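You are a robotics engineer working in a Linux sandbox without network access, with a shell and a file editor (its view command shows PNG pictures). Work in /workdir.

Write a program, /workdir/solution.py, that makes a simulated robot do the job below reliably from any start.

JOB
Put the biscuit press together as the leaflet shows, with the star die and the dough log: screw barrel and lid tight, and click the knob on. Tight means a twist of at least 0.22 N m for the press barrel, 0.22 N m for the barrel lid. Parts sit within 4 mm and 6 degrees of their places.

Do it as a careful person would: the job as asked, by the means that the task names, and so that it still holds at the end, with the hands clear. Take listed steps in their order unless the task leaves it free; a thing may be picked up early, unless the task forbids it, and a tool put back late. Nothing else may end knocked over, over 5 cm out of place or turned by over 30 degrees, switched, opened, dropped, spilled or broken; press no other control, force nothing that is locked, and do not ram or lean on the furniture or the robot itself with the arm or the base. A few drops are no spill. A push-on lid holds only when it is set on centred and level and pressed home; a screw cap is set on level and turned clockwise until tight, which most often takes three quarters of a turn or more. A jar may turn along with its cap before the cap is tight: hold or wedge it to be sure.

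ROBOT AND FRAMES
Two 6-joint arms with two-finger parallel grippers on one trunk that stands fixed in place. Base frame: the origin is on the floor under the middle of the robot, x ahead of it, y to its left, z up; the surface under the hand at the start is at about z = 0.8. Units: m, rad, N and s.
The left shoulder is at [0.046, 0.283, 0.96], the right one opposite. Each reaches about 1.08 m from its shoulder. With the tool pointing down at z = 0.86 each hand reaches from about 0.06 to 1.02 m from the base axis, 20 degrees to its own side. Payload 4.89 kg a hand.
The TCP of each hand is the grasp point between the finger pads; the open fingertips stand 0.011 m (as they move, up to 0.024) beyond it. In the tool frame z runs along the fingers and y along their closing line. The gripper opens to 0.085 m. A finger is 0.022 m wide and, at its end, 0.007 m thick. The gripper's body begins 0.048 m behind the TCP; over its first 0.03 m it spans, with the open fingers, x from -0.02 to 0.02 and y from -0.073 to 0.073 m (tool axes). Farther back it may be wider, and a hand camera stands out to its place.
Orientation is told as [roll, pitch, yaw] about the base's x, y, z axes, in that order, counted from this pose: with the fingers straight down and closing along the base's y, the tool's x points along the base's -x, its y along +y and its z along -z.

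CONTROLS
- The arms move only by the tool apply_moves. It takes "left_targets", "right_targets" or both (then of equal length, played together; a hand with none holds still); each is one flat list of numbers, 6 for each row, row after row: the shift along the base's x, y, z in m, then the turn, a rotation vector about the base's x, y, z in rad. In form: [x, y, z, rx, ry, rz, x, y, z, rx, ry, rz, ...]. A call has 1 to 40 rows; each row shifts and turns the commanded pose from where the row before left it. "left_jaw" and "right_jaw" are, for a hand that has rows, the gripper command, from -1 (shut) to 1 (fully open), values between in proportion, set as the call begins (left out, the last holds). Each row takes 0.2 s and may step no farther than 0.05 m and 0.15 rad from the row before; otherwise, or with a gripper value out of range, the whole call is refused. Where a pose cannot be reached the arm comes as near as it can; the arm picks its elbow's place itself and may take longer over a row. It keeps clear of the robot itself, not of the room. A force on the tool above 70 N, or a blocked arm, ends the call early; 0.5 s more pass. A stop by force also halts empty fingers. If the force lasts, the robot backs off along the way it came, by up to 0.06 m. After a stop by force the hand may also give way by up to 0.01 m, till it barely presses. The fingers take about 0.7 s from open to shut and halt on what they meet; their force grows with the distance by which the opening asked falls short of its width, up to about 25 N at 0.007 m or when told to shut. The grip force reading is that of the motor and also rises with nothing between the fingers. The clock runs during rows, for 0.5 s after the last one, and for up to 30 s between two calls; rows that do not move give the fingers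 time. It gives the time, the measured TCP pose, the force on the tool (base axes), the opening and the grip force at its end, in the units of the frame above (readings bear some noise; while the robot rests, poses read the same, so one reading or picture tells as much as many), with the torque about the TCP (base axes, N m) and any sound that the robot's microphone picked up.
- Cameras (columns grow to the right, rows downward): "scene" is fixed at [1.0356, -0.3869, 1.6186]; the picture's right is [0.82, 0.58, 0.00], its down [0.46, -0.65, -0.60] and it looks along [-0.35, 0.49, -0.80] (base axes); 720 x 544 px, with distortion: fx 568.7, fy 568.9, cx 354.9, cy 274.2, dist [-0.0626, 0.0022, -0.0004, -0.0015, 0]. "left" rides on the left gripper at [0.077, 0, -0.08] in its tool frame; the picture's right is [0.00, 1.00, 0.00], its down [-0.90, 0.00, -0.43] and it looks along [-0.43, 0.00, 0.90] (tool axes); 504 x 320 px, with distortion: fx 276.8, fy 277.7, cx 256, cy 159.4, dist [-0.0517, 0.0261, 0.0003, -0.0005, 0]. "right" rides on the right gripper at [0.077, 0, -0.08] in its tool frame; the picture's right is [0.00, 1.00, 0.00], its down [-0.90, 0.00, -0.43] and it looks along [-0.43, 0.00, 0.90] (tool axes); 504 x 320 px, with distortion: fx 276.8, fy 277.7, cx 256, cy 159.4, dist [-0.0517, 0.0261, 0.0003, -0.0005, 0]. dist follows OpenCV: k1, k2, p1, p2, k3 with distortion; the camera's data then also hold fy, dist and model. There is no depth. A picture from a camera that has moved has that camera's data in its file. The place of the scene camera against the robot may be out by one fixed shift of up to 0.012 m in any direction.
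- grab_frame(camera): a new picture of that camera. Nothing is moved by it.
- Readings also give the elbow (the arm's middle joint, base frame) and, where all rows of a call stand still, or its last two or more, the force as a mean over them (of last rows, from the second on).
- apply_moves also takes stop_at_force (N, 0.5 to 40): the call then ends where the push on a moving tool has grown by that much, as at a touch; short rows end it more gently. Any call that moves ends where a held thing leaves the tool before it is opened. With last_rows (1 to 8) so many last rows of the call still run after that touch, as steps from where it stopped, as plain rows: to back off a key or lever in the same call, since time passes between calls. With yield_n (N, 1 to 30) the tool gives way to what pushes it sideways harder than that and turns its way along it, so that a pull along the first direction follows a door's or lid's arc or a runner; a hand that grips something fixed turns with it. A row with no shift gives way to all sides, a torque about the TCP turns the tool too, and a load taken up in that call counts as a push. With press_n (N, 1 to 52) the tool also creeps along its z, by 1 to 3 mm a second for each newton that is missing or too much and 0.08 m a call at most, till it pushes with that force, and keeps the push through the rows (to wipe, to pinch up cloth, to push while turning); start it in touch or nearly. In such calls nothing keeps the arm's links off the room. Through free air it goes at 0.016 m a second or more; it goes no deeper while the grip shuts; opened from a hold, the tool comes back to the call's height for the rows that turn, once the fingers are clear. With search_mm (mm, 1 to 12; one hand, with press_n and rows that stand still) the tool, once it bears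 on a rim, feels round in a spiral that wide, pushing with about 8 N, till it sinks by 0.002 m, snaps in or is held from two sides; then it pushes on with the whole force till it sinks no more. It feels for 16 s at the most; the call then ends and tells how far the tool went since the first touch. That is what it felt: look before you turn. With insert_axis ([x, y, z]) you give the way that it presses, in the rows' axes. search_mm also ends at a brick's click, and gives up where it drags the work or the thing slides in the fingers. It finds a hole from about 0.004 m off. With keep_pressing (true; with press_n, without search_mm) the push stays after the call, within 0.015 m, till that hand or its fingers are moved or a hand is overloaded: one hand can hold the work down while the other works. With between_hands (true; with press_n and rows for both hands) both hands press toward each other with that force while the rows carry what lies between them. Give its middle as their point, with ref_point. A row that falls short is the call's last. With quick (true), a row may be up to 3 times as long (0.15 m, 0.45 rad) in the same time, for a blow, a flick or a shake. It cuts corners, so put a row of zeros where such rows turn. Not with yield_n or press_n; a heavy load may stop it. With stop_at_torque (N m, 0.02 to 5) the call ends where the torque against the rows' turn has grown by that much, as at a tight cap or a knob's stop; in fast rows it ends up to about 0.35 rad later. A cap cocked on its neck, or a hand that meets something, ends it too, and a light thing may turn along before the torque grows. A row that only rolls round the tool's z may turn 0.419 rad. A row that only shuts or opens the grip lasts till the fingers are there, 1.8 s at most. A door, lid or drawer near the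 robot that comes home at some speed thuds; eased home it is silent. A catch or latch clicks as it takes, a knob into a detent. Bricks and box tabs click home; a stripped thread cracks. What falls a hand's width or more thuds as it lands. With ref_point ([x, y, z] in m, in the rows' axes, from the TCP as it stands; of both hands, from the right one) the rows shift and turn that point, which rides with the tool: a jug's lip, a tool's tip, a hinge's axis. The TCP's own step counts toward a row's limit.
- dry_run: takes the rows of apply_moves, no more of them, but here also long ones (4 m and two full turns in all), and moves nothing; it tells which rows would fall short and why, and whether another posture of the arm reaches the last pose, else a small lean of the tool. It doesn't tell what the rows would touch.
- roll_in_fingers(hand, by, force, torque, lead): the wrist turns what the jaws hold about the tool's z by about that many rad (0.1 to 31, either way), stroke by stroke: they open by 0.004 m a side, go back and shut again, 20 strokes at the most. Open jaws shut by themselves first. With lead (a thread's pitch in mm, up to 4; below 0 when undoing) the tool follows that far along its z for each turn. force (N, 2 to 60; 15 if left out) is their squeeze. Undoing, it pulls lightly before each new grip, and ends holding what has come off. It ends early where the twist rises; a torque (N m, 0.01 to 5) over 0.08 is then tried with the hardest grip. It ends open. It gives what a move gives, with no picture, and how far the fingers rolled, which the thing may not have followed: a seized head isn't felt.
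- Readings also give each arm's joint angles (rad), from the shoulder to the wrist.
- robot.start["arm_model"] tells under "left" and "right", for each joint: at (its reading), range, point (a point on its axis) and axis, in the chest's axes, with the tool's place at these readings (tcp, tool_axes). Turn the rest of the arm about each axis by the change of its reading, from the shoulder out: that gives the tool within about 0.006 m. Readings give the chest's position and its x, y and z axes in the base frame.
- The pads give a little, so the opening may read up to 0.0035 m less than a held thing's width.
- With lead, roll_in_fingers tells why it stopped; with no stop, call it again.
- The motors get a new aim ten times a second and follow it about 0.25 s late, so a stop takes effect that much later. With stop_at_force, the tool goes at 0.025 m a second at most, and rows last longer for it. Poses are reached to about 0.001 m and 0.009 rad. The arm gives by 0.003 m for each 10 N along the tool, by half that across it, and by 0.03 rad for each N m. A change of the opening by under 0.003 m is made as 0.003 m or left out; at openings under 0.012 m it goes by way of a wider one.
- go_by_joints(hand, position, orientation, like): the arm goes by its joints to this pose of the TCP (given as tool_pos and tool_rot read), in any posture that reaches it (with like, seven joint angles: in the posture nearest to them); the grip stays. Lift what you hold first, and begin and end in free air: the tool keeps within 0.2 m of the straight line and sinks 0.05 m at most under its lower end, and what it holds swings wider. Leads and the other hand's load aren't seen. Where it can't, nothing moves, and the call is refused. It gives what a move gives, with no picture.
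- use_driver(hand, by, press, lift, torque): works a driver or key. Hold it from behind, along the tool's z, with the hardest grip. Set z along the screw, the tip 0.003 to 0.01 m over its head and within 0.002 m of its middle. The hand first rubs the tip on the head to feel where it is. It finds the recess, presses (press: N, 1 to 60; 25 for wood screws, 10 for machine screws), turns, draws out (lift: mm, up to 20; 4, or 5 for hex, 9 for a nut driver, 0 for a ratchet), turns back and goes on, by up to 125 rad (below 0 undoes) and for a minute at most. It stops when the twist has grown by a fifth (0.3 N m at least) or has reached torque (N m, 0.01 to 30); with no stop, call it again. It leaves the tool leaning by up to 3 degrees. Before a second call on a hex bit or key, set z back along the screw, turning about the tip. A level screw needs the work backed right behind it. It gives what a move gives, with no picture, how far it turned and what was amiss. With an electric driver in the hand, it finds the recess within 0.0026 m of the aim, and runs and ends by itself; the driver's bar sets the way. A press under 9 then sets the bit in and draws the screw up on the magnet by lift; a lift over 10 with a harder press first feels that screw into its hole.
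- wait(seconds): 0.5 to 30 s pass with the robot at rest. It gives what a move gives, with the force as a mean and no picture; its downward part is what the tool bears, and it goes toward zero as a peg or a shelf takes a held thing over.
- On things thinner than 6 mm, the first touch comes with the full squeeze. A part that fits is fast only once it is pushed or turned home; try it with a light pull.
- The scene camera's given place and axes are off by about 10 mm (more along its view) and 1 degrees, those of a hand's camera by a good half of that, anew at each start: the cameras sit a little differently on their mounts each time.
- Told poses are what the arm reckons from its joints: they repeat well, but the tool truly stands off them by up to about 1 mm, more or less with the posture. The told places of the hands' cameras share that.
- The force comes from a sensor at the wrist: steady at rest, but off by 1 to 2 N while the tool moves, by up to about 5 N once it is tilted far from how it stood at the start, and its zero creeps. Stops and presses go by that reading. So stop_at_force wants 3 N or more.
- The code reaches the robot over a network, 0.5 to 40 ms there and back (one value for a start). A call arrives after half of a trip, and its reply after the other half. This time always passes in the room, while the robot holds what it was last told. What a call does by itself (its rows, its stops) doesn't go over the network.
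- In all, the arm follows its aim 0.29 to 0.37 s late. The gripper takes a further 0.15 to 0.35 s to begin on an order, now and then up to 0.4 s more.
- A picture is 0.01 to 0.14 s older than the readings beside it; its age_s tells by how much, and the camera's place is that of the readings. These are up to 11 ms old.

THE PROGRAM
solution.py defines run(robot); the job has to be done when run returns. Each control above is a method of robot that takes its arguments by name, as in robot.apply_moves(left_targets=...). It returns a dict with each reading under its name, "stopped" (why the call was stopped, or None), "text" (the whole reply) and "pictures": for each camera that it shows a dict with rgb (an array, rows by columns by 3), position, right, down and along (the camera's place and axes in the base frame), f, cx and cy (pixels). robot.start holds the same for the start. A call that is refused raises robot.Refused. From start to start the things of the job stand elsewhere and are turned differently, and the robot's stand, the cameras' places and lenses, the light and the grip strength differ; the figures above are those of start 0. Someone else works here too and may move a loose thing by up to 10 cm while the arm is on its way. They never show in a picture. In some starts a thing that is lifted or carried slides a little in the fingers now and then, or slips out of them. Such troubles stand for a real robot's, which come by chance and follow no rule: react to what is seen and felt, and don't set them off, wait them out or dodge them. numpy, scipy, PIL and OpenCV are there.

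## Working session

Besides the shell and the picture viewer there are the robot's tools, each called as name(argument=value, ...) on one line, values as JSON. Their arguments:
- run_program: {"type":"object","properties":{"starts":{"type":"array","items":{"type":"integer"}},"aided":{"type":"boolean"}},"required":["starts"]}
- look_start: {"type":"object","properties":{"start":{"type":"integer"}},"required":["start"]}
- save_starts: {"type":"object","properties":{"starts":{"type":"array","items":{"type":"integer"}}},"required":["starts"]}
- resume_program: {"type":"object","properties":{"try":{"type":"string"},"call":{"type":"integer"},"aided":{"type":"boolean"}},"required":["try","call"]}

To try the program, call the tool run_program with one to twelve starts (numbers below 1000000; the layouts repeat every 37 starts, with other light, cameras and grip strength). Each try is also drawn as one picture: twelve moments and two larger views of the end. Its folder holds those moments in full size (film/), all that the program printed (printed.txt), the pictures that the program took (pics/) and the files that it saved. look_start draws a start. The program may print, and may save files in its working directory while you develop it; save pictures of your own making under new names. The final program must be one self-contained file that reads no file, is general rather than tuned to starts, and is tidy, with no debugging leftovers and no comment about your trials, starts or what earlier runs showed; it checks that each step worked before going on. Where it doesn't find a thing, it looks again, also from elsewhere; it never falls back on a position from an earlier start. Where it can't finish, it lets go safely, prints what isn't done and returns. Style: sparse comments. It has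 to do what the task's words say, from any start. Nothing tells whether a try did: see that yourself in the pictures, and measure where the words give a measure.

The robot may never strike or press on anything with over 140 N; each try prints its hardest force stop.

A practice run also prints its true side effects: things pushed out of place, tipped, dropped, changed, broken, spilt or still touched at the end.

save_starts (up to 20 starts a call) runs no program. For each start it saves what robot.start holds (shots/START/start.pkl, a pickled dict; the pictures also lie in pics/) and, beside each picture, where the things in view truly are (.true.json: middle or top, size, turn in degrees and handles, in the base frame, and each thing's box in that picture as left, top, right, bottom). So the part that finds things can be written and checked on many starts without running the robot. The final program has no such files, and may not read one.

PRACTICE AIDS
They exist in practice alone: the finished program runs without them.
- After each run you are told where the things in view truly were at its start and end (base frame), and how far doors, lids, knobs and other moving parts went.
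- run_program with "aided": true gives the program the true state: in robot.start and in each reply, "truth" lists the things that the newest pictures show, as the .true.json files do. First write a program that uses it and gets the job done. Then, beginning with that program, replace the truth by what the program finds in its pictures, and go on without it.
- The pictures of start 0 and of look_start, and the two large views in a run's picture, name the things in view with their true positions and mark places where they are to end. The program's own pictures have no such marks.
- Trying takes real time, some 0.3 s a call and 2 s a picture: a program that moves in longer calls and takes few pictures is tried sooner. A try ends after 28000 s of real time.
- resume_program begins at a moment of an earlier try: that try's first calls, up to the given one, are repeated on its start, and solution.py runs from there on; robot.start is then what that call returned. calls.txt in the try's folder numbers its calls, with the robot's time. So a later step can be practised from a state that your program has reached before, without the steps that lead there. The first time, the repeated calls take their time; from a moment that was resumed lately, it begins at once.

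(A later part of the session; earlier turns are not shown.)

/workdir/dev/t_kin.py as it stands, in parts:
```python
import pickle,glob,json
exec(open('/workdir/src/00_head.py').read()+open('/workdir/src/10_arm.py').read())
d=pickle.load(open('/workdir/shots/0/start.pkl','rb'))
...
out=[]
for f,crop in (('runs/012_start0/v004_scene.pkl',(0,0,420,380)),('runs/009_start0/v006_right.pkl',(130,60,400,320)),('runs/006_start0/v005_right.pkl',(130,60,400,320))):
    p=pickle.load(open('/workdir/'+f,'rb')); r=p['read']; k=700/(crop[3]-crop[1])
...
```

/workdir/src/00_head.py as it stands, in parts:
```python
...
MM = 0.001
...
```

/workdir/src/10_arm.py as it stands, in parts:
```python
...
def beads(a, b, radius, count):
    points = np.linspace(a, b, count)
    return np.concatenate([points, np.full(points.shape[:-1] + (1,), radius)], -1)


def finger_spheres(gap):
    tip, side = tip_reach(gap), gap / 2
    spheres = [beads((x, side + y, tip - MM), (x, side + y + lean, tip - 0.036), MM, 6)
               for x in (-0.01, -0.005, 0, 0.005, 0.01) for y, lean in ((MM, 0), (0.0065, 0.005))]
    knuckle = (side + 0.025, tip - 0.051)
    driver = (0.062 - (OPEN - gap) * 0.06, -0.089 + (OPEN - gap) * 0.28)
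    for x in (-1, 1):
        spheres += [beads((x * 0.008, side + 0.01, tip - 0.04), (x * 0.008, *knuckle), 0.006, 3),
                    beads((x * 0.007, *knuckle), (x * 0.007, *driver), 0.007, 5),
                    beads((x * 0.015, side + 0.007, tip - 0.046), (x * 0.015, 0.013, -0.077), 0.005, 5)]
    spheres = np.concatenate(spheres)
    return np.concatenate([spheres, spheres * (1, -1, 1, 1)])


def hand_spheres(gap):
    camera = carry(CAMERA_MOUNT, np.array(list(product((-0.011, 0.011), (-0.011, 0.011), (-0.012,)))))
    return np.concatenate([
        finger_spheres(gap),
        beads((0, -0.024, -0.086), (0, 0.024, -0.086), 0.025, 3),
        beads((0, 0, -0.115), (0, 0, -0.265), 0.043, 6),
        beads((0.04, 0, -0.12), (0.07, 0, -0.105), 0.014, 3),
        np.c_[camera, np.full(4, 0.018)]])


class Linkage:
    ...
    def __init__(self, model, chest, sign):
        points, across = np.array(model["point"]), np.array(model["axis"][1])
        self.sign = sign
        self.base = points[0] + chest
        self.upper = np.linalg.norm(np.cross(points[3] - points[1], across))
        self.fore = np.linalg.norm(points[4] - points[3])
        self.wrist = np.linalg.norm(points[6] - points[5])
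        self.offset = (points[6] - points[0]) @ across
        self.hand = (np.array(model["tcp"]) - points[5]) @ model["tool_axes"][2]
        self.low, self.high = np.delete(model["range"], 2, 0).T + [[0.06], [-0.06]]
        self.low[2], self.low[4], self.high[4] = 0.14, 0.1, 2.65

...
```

View /workdir/view/a.jpg

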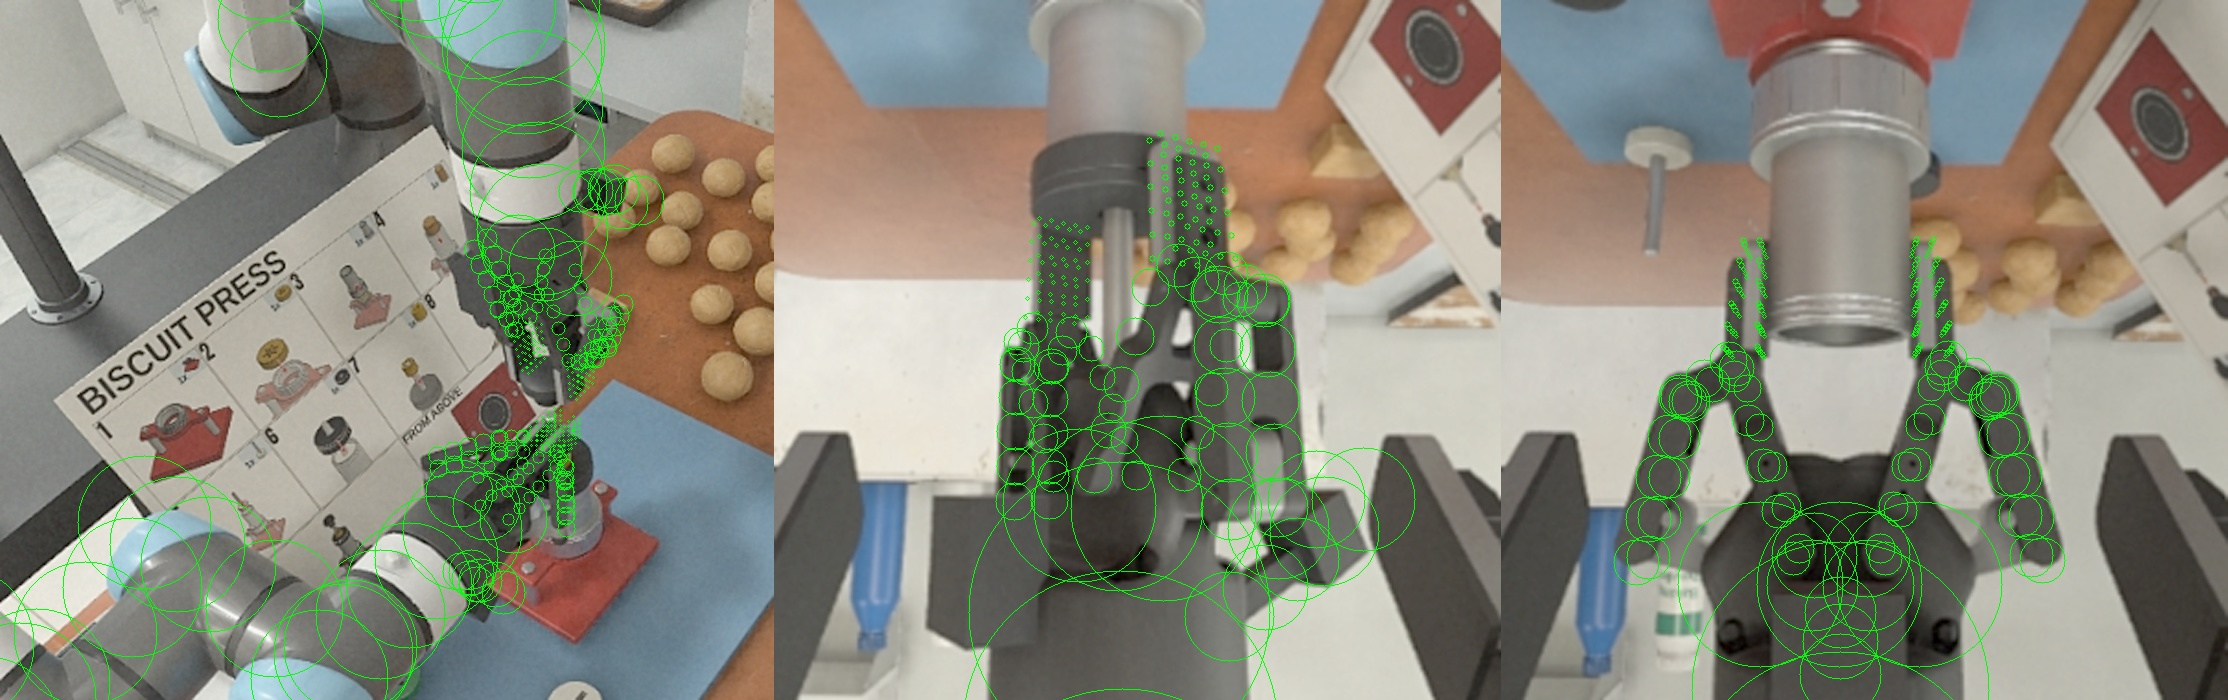

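```bash
cd /workdir; python3 - <<'E'
s=open('src/10_arm.py').read()
s=s.replace('np.linalg.norm(points[6] - points[5])','abs((points[6] - points[5]) @ model["axis"][5])')
s=s.replace("""        beads((0, -0.024, -0.086), (0, 0.024, -0.086), 0.025, 3),
        beads((0, 0, -0.115), (0, 0, -0.265), 0.043, 6),
""","""        beads((0, -0.01, -0.068), (0, 0.01, -0.068), 0.021, 3),
        beads((0, -0.022, -0.09), (0, 0.022, -0.09), 0.026, 2),
        beads((0, 0, -0.115), (0, 0, -0.265), 0.043, 6),
        beads((-0.046, -0.009, -0.085), (-0.046, -0.009, -0.112), 0.018, 2),
        beads((-0.046, 0.009, -0.085), (-0.046, 0.009, -0.112), 0.018, 2),
""")
s=s.replace("product((-0.011, 0.011), (-0.011, 0.011), (-0.012,))","product((-0.009, 0.009), (-0.007, 0.007), (-0.012,))").replace("np.full(4, 0.018)","np.full(4, 0.016)")
s=s.replace("((MM, 0), (0.0065, 0.005))]","((MM, 0), (0.0065, 0.004))]")
s=s.replace("    knuckle = (side","    spheres += [beads((x, side + 0.011, tip - 0.01), (x, side + 0.012, tip - 0.03), 2 * MM, 3) for x in (-0.005, 0.005)]\n    knuckle = (side")
open('src/10_arm.py','w').write(s)
s=open('dev/t_kin.py').read()
s=s.replace("('runs/006_start0/v005_right.pkl',(130,60,400,320))","('runs/006_start0/v006_right.pkl',(130,100,400,320))")
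open('dev/t_kin.py','w').write(s)
E
python3 dev/t_kin.py
```

```text
[ 0.    -0.    -0.003 -0.002 -0.    -0.001] 2.220446049250313e-16
[ 0.001 -0.     0.001  0.008  0.     0.007] 4.996003610813204e-16
[-0.    -0.001  0.002  0.002  0.001 -0.   ] 2.220446049250313e-16
[ 0.001  0.001 -0.003 -0.003  0.001 -0.   ] 3.3306690738754696e-16
[-0.001  0.001 -0.001 -0.001  0.001  0.   ] 4.440892098500626e-16
[ 0.001 -0.     0.001  0.004  0.001  0.004] 2.220446049250313e-16
```

View /workdir/view/a.jpg

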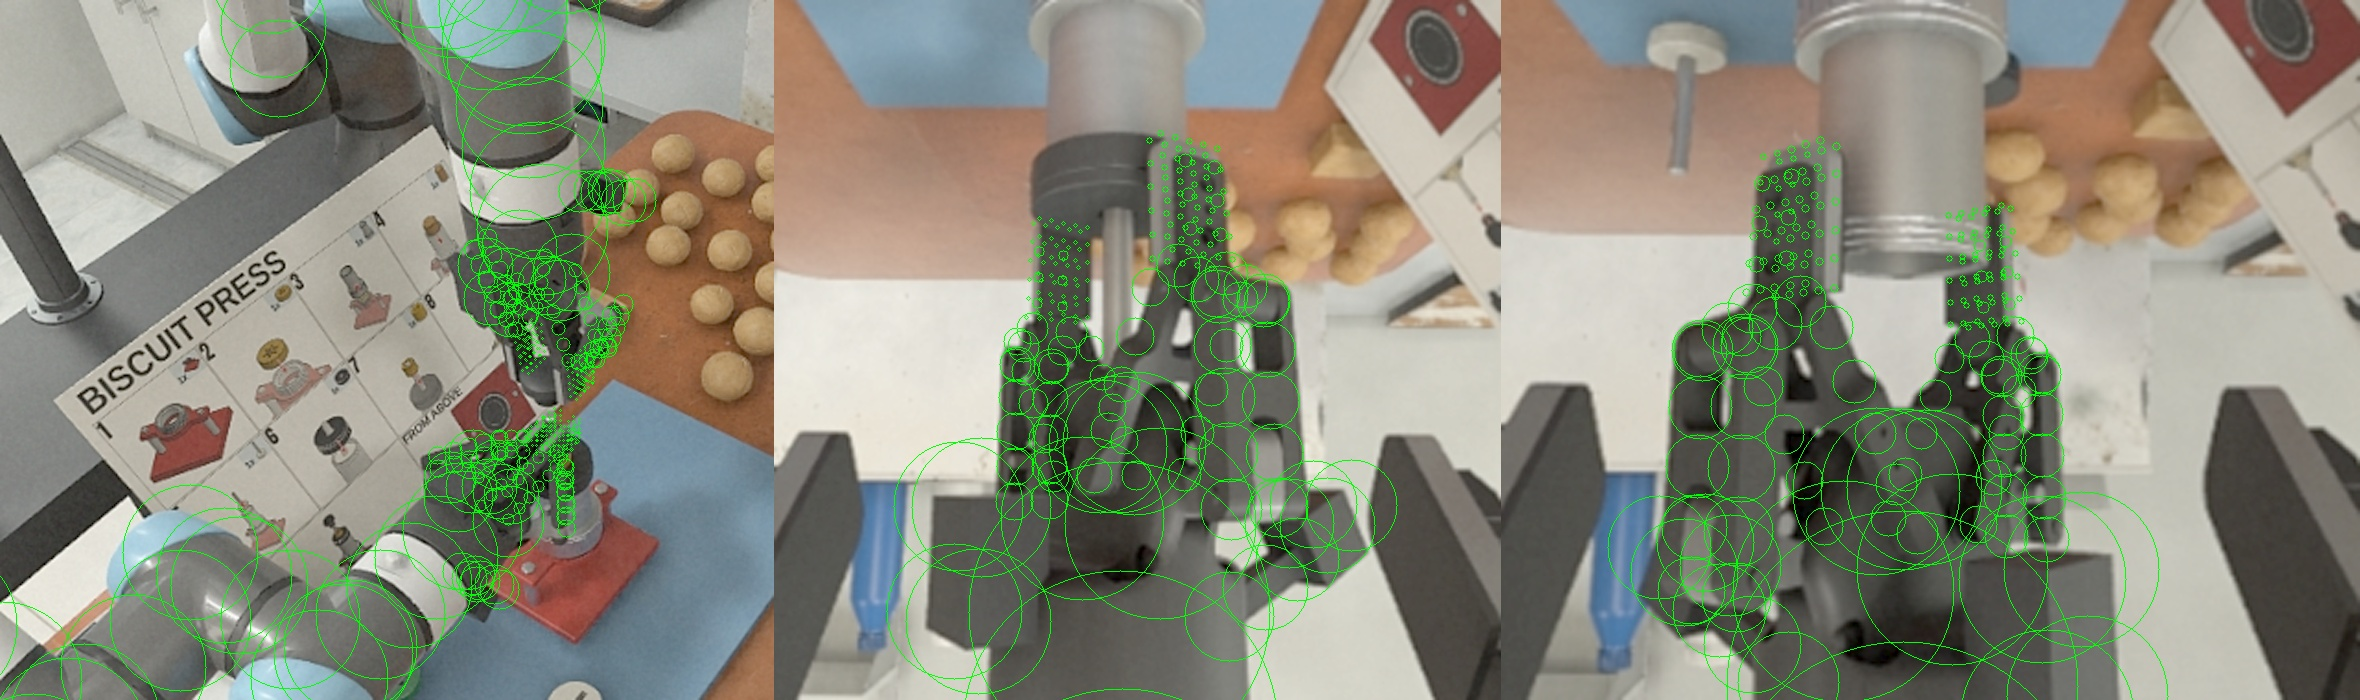

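```bash
cd /workdir; ls; cat src/00_head.py; cat src/10_arm.py
```

```text
dev
pics
runs
shots
solution.py
src
start0
view
"""Assembles the biscuit press: die, barrel, dough log, piston, lid, collar, knob."""
from dataclasses import dataclass
from itertools import product

import cv2
import numpy as np
from scipy import ndimage
from scipy.spatial.transform import Rotation

X, Y, Z = np.eye(3)
TOOL_DOWN = np.diag([-1.0, 1.0, -1.0])
TABLE = 0.8
MM = 0.001


class Trouble(Exception):
    """A step went wrong in a way that a new look and another try may mend."""


def unit(v):
    v = np.asarray(v, float)
    return v / np.maximum(np.linalg.norm(v, axis=-1, keepdims=True), 1e-12)


def spin(rotvec):
    return Rotation.from_rotvec(rotvec).as_matrix()


def frame(rot=np.eye(3), pos=(0, 0, 0)):
    rot, pos = np.asarray(rot), np.asarray(pos)
    pose = np.zeros(np.broadcast_shapes(rot.shape[:-2], pos.shape[:-1]) + (4, 4))
    pose[..., :3, :3], pose[..., :3, 3], pose[..., 3, 3] = rot, pos, 1
    return pose


def inv(pose):
    return np.linalg.inv(pose)


def carry(pose, points):
    return points @ np.swapaxes(pose[..., :3, :3], -1, -2) + pose[..., None, :3, 3]


def shifted(pose, offset):
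    return frame(pos=offset) @ pose


def nudged(pose, step):
    """The pose after a shift and a turn about its own origin, both in base axes."""
    return frame(spin(step[3:]) @ pose[:3, :3], pose[:3, 3] + step[:3])


def difference(a, b):
    turn = Rotation.from_matrix(b[:3, :3] @ a[:3, :3].T).as_rotvec()
    return np.r_[b[:3, 3] - a[:3, 3], turn]


def angle(a, b):
    return np.arccos(np.clip(np.sum(unit(a) * unit(b), -1), -1, 1))


def heading(yaw):
    return np.stack([np.cos(yaw), np.sin(yaw), np.zeros_like(yaw)], -1)


def turn_between(a, b):
    axis = np.cross(a, b)
    if np.linalg.norm(axis) < 1e-9:
        axis = np.cross(a, X if abs(a[0]) < 0.9 else Y)
    return spin(unit(axis) * angle(a, b))


def along(axis, pos):
    return frame(turn_between(Z, unit(axis)), pos)


# ---------------------------------------------------------------- the robot's body

OPEN = 0.085
CAMERA_AT = np.array([0.077, 0.0, -0.08])
CAMERA_MOUNT = frame(np.array([[0, 1, 0], [-0.903, 0, -0.43], [-0.43, 0, 0.903]]).T, CAMERA_AT)


def tip_reach(gap):
    """How far the fingertips stand beyond the TCP; the linkage swings them forward as they shut."""
    return np.sqrt(0.0575 ** 2 - (0.037 - (OPEN - gap) / 2) ** 2) - 0.0335


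def beads(a, b, radius, count):
    points = np.linspace(a, b, count)
    return np.concatenate([points, np.full(points.shape[:-1] + (1,), radius)], -1)


def finger_spheres(gap):
    tip, side = tip_reach(gap), gap / 2
    spheres = [beads((x, side + y, tip - MM), (x, side + y + lean, tip - 0.036), MM, 6)
               for x in (-0.01, -0.005, 0, 0.005, 0.01) for y, lean in ((MM, 0), (0.0065, 0.004))]
    spheres += [beads((x, side + 0.011, tip - 0.01), (x, side + 0.012, tip - 0.03), 2 * MM, 3) for x in (-0.005, 0.005)]
    knuckle = (side + 0.025, tip - 0.051)
    driver = (0.062 - (OPEN - gap) * 0.06, -0.089 + (OPEN - gap) * 0.28)
    for x in (-1, 1):
        spheres += [beads((x * 0.008, side + 0.01, tip - 0.04), (x * 0.008, *knuckle), 0.006, 3),
                    beads((x * 0.007, *knuckle), (x * 0.007, *driver), 0.007, 5),
                    beads((x * 0.015, side + 0.007, tip - 0.046), (x * 0.015, 0.013, -0.077), 0.005, 5)]
    spheres = np.concatenate(spheres)
    return np.concatenate([spheres, spheres * (1, -1, 1, 1)])


def hand_spheres(gap):
    camera = carry(CAMERA_MOUNT, np.array(list(product((-0.009, 0.009), (-0.007, 0.007), (-0.012,)))))
    return np.concatenate([
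        finger_spheres(gap),
        beads((0, -0.01, -0.068), (0, 0.01, -0.068), 0.021, 3),
        beads((0, -0.022, -0.09), (0, 0.022, -0.09), 0.026, 2),
        beads((0, 0, -0.115), (0, 0, -0.265), 0.043, 6),
        beads((-0.046, -0.009, -0.085), (-0.046, -0.009, -0.112), 0.018, 2),
        beads((-0.046, 0.009, -0.085), (-0.046, 0.009, -0.112), 0.018, 2),
        beads((0.04, 0, -0.12), (0.07, 0, -0.105), 0.014, 3),
        np.c_[camera, np.full(4, 0.016)]])


class Linkage:
    """Closed-form kinematics of one arm, elbow up and wrist as at the start."""

    def __init__(self, model, chest, sign):
        points, across = np.array(model["point"]), np.array(model["axis"][1])
        self.sign = sign
        self.base = points[0] + chest
        self.upper = np.linalg.norm(np.cross(points[3] - points[1], across))
        self.fore = np.linalg.norm(points[4] - points[3])
        self.wrist = abs((points[6] - points[5]) @ model["axis"][5])
        self.offset = (points[6] - points[0]) @ across
        self.hand = (np.array(model["tcp"]) - points[5]) @ model["tool_axes"][2]
        self.low, self.high = np.delete(model["range"], 2, 0).T + [[0.06], [-0.06]]
        self.low[2], self.low[4], self.high[4] = 0.14, 0.1, 2.65

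    def solve(self, pose):
        """Joint angles for tool poses, NaN where there are none."""
        tool_x, tool_z = pose[..., :3, 0], pose[..., :3, 2]
        centre = pose[..., :3, 3] - self.hand * tool_z - self.base
        with np.errstate(invalid="ignore"):
            pan = (np.arctan2(centre[..., 1], centre[..., 0])
                   - np.arcsin(self.offset / np.hypot(centre[..., 0], centre[..., 1])))
            out, side = heading(pan), heading(pan + np.pi / 2)
            pitch = np.arctan2(-np.sum(tool_z * out, -1), -tool_z[..., 2])
            r = np.sum(centre * out, -1) - self.wrist * np.cos(pitch)
            h = centre[..., 2] + self.wrist * np.sin(pitch)
            elbow = np.arccos((r * r + h * h - self.upper ** 2 - self.fore ** 2) / (2 * self.upper * self.fore))
            lift = np.arctan2(r, h) - np.arctan2(self.fore * np.sin(elbow), self.upper + self.fore * np.cos(elbow))
            back = np.sin(pitch)[..., None] * Z - np.cos(pitch)[..., None] * out
            roll = np.arctan2(np.sum(np.cross(back, tool_x) * tool_z, -1), np.sum(back * tool_x, -1))
            q = np.stack([self.sign * pan, lift, elbow, lift + elbow - pitch,
                          angle(tool_z, self.sign * side), self.sign * roll], -1)
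            return np.where(np.all((q > self.low) & (q < self.high), -1)[..., None], q, np.nan)

    def chain(self, q):
        pan, lift, elbow, wrist, bend, roll = (q[..., i, None] for i in range(6))
        out, side = heading(self.sign * pan[..., 0]), heading(self.sign * pan[..., 0] + np.pi / 2)
        pitch = lift + elbow - wrist
        ahead = np.cos(pitch) * out - np.sin(pitch) * Z
        tool_z = self.sign * side * np.cos(bend) - (np.sin(pitch) * out + np.cos(pitch) * Z) * np.sin(bend)
        tool_x = -ahead * np.cos(roll) - np.cross(tool_z, ahead) * np.sin(self.sign * roll)
        first = self.base + self.upper * (np.sin(lift) * out + np.cos(lift) * Z)
        second = first + self.fore * (np.sin(lift + elbow) * out + np.cos(lift + elbow) * Z)
        tcp = second + self.offset * side + self.wrist * ahead + self.hand * tool_z
        pose = frame(np.stack([tool_x, np.cross(tool_z, tool_x), tool_z], -1), tcp)
        return pose, first, second, self.offset * side, ahead

    def pose(self, q):
        return self.chain(q)[0]

    def spheres(self, q):
        _, elbow, wrist, offset, ahead = self.chain(q)
        links = [beads(self.base + offset, elbow + offset, 0.058, 6),
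                 beads(elbow + offset, elbow, 0.068, 3),
                 beads(elbow, wrist, 0.046, 9),
                 beads(wrist - 0.2 * offset, wrist + offset, 0.045, 5),
                 beads(wrist + offset - 0.03 * ahead, wrist + offset + self.wrist * ahead, 0.045, 4)]
        return np.moveaxis(np.concatenate(links), 0, -2)
```

```bash
cd /workdir; cat dev/lib.py; cat dev/sheet.py; cat dev/tab.py; ls runs; ls shots/0 shots/0/pics; cat shots/0/pics/*scene*.true.json | head -120
```

```text
import numpy as np, time, pickle
from scipy.spatial.transform import Rotation as Rot
R0=np.diag([-1.,1,-1])
def tip(g):
    y=0.037-(0.0854-g)/2
    return 0.011+np.sqrt(0.0575**2-y*y)-0.044
def jaw(g): return float(np.clip(g/0.085*2-1,-1,1))
class Bot:
    def __init__(s,robot):
        import sys; sys.stdout=open('log.txt','w',buffering=1); s.robot=robot; s.r=robot.start; s.truth={}; s.upd(robot.start); s.n=0
    def upd(s,r):
        for t in r.get('truth') or []: s.truth[t['name']]=t
        if 'left_tool_pos' in r: s.r=r
        return r
    def pose(s,h):
        r=s.r; return np.array(r[h+'_tool_pos']), Rot.from_euler('xyz',r[h+'_tool_rot']).as_matrix()@R0
    def show(s,h,tag=''):
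        r=s.r
        extra=[l for l in r['text'].split('\n') if not l.startswith(('left_','right_','chest','time','left joints','right joints'))]
        print(tag,'t',r['time'],h,r[h+'_tool_pos'],r[h+'_tool_rot'],'F',r.get(h+'_mean force',r[h+'_ft_force']),'T',r[h+'_wrist_torque'],'gap',r[h+'_finger_gap'],r[h+'_gripper_force'],extra)
    def rows(s,h,rows,tag='',g=None,**k):
        if g is not None: k[h+'_jaw']=jaw(g)
        s.upd(s.robot.apply_moves(**{h+'_targets':[float(x) for x in np.ravel(rows)]},**k)); s.show(h,tag); return s.r
    def go(s,h,p,rpy=(0,0,0),step=.04,still=1,R=None,**k):
        p0,Ra=s.pose(h); Rb=Rot.from_euler('xyz',rpy).as_matrix()@R0 if R is None else R
        rv=Rot.from_matrix(Rb@Ra.T).as_rotvec(); d=np.array(p)-p0
        n=int(max(np.linalg.norm(d)/step,np.linalg.norm(rv)/.13))+1
        return s.rows(h,[np.r_[d,rv]/n]*n+[np.zeros(6)]*still,tag='go %s'%np.round(p,4),**k)
    def grip(s,h,g): return s.rows(h,[np.zeros(6)]*2,tag='grip',g=g)
    def pic(s,h,name=None):
        r=s.upd(s.robot.grab_frame(camera=h)); p=dict(r['pictures'][h]); p['cam']=h; p['read']={k:v for k,v in s.r.items() if k not in('pictures','truth')}; p['truth']=dict(s.truth)
        s.n+=1; pickle.dump(p,open('v%03d_%s.pkl'%(s.n,name or h),'wb')); return p
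    def say(s,*names):
        for n in names:
            for k,t in s.truth.items():
                if n in k: print('   TRUE',k,t['centre'],t.get('yaw'),t.get('tilt'),t.get('foot_top_z'),{a:b for a,b in t.items() if a not in('name','centre','yaw','tilt','foot_top_z','size','box')})
import sys,glob,pickle
from PIL import Image
d=sys.argv[1] if sys.argv[1]!='last' else sorted(glob.glob('/workdir/runs/*'))[-1]
pat=sys.argv[2] if len(sys.argv)>2 else '*'
sc=float(sys.argv[3]) if len(sys.argv)>3 else 1
fs=sorted(glob.glob(d+'/v'+pat+'.pkl')); w,h=int(504*sc),int(320*sc); c=max(1,int(1600/w))
M=Image.new('RGB',(w*c,h*((len(fs)+c-1)//c)))
for i,n in enumerate(fs):
    M.paste(Image.fromarray(pickle.load(open(n,'rb'))['rgb']).resize((w,h),Image.LANCZOS),(w*(i%c),h*(i//c)))
M.save('/workdir/view/a.jpg',quality=90)
import json,glob,os,pickle,numpy as np
names=["small blue board","biscuit press stand","press barrel","star die","flower die","ribbon die","chilled dough log","press piston","stop collar","barrel lid","press knob","press leaflet"]
for s in range(37):
    if not os.path.exists(f'shots/{s}/start.pkl'): continue
    T={}
    for c in ['scene','left','right']:
        for t in json.load(open(f'shots/{s}/pics/000_{c}.true.json'))['things']: T[t['name']]=t
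    d=pickle.load(open(f'shots/{s}/start.pkl','rb'))
    print(s, 'L',d['left_tool_pos'],'R',d['right_tool_pos'],'cam',d['pictures']['scene']['position'])
    print('   ',' | '.join((n.split()[-1] if 'die' not in n else n.split()[0])+' %.3f %.3f %.3f y%d'%(*T[n]['centre'],T[n].get('yaw',0)) if n in T else n+' -' for n in names))
    print('    others',set(T)-set(names))
002_start1
004_start0
005_start0
006_start0
007_start0
008_start0
009_start0
010_start0
011_start0
012_start0
shots/0:
pics
start.pkl

shots/0/pics:
000_left.json
000_left.png
000_left.true.json
000_right.json
000_right.png
000_right.true.json
000_scene.json
000_scene.png
000_scene.true.json
{"time_s": 0.0, "things": [{"name": "biscuit press stand", "centre": [0.66, 0.02, 0.849], "size": [0.13, 0.11, 0.075], "yaw": 90.0, "tilt": 0, "foot_top_z": [0.812, 0.887], "box": [261, 260, 357, 350]}, {"name": "star die", "centre": [0.685, -0.16, 0.818], "size": [0.046, 0.046, 0.012], "yaw": 90.0, "tilt": 0, "foot_top_z": [0.812, 0.824], "box": [236, 380, 268, 411]}, {"name": "chilled dough log", "centre": [0.825, -0.104, 0.837], "size": [0.039, 0.039, 0.05], "yaw": -128.0, "tilt": 0, "foot_top_z": [0.812, 0.862], "box": [334, 390, 362, 428]}, {"name": "press piston", "centre": [0.773, 0.202, 0.849], "size": [0.041, 0.041, 0.075], "yaw": -105.0, "tilt": 0, "foot_top_z": [0.812, 0.887], "box": [411, 238, 434, 276]}, {"name": "stop collar", "centre": [0.796, -0.176, 0.82], "size": [0.024, 0.023, 0.016], "yaw": 1.0, "tilt": 0, "foot_top_z": [0.812, 0.828], "box": [295, 432, 313, 453]}, {"name": "press barrel", "centre": [0.615, 0.155, 0.856], "size": [0.064, 0.064, 0.088], "yaw": 90.0, "tilt": 0, "foot_top_z": [0.812, 0.9], "box": [316, 203, 352, 260]}, {"name": "barrel lid", "centre": [0.621, 0.237, 0.82], "size": [0.058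, 0.058, 0.017], "yaw": -97.0, "tilt": 0, "foot_top_z": [0.812, 0.829], "box": [347, 204, 377, 232]}, {"name": "press knob", "centre": [0.758, 0.011, 0.826], "size": [0.038, 0.038, 0.029], "yaw": 26.0, "tilt": 0, "foot_top_z": [0.812, 0.841], "box": [343, 322, 367, 346]}, {"name": "flower die", "centre": [0.605, -0.16, 0.818], "size": [0.046, 0.046, 0.012], "yaw": 90.0, "tilt": 0, "foot_top_z": [0.812, 0.824], "box": [198, 355, 229, 384]}, {"name": "ribbon die", "centre": [0.75, -0.095, 0.818], "size": [0.046, 0.046, 0.012], "yaw": 90.0, "tilt": 0, "foot_top_z": [0.812, 0.824], "box": [297, 370, 327, 400]}, {"name": "weighing scale", "centre": [0.512, -0.4, 0.858], "size": [0.355, 0.33, 0.116], "yaw": -90.0, "tilt": 0, "foot_top_z": [0.8, 0.916], "box": [-22, 322, 213, 562]}, {"name": "press leaflet", "centre": [0.425, 0.01, 0.933], "size": [0.42, 0.193, 0.265], "yaw": 90.0, "tilt": 0, "foot_top_z": [0.8, 1.065], "box": [29, 68, 315, 366]}, {"name": "dough ball", "centre": [0.653, 0.305, 0.82], "corners": [[0.674, 0.321, 0.815], [0.641, 0.33, 0.82], [0.628, 0.294, 0.82], [0.664, 0.28, 0.82]], "top_z": 0.84, "box": [381, 191, 409, 217]}, {"name": "small blue board", "centre": [0.69, 0.02, 0.806], "size": [0.44, 0.28, 0.012], "yaw": 90.0, "tilt": 0, "foot_top_z": [0.8, 0.812], "box": [172, 221, 460, 472]}, {"name": "dough ball", "centre": [0.647, 0.383, 0.82], "corners": [[0.675, 0.379, 0.816], [0.65, 0.41, 0.816], [0.618, 0.38, 0.821], [0.649, 0.355, 0.821]], "top_z": 0.841, "box": [398, 167, 426, 192]}, {"name": "dough block", "centre": [0.475, 0.309, 0.811], "corners": [[0.502, 0.337, 0.802], [0.451, 0.341, 0.803], [0.448, 0.283, 0.803], [0.498, 0.279, 0.802]], "top_z": 0.822, "box": [304, 156, 342, 188]}]}
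```

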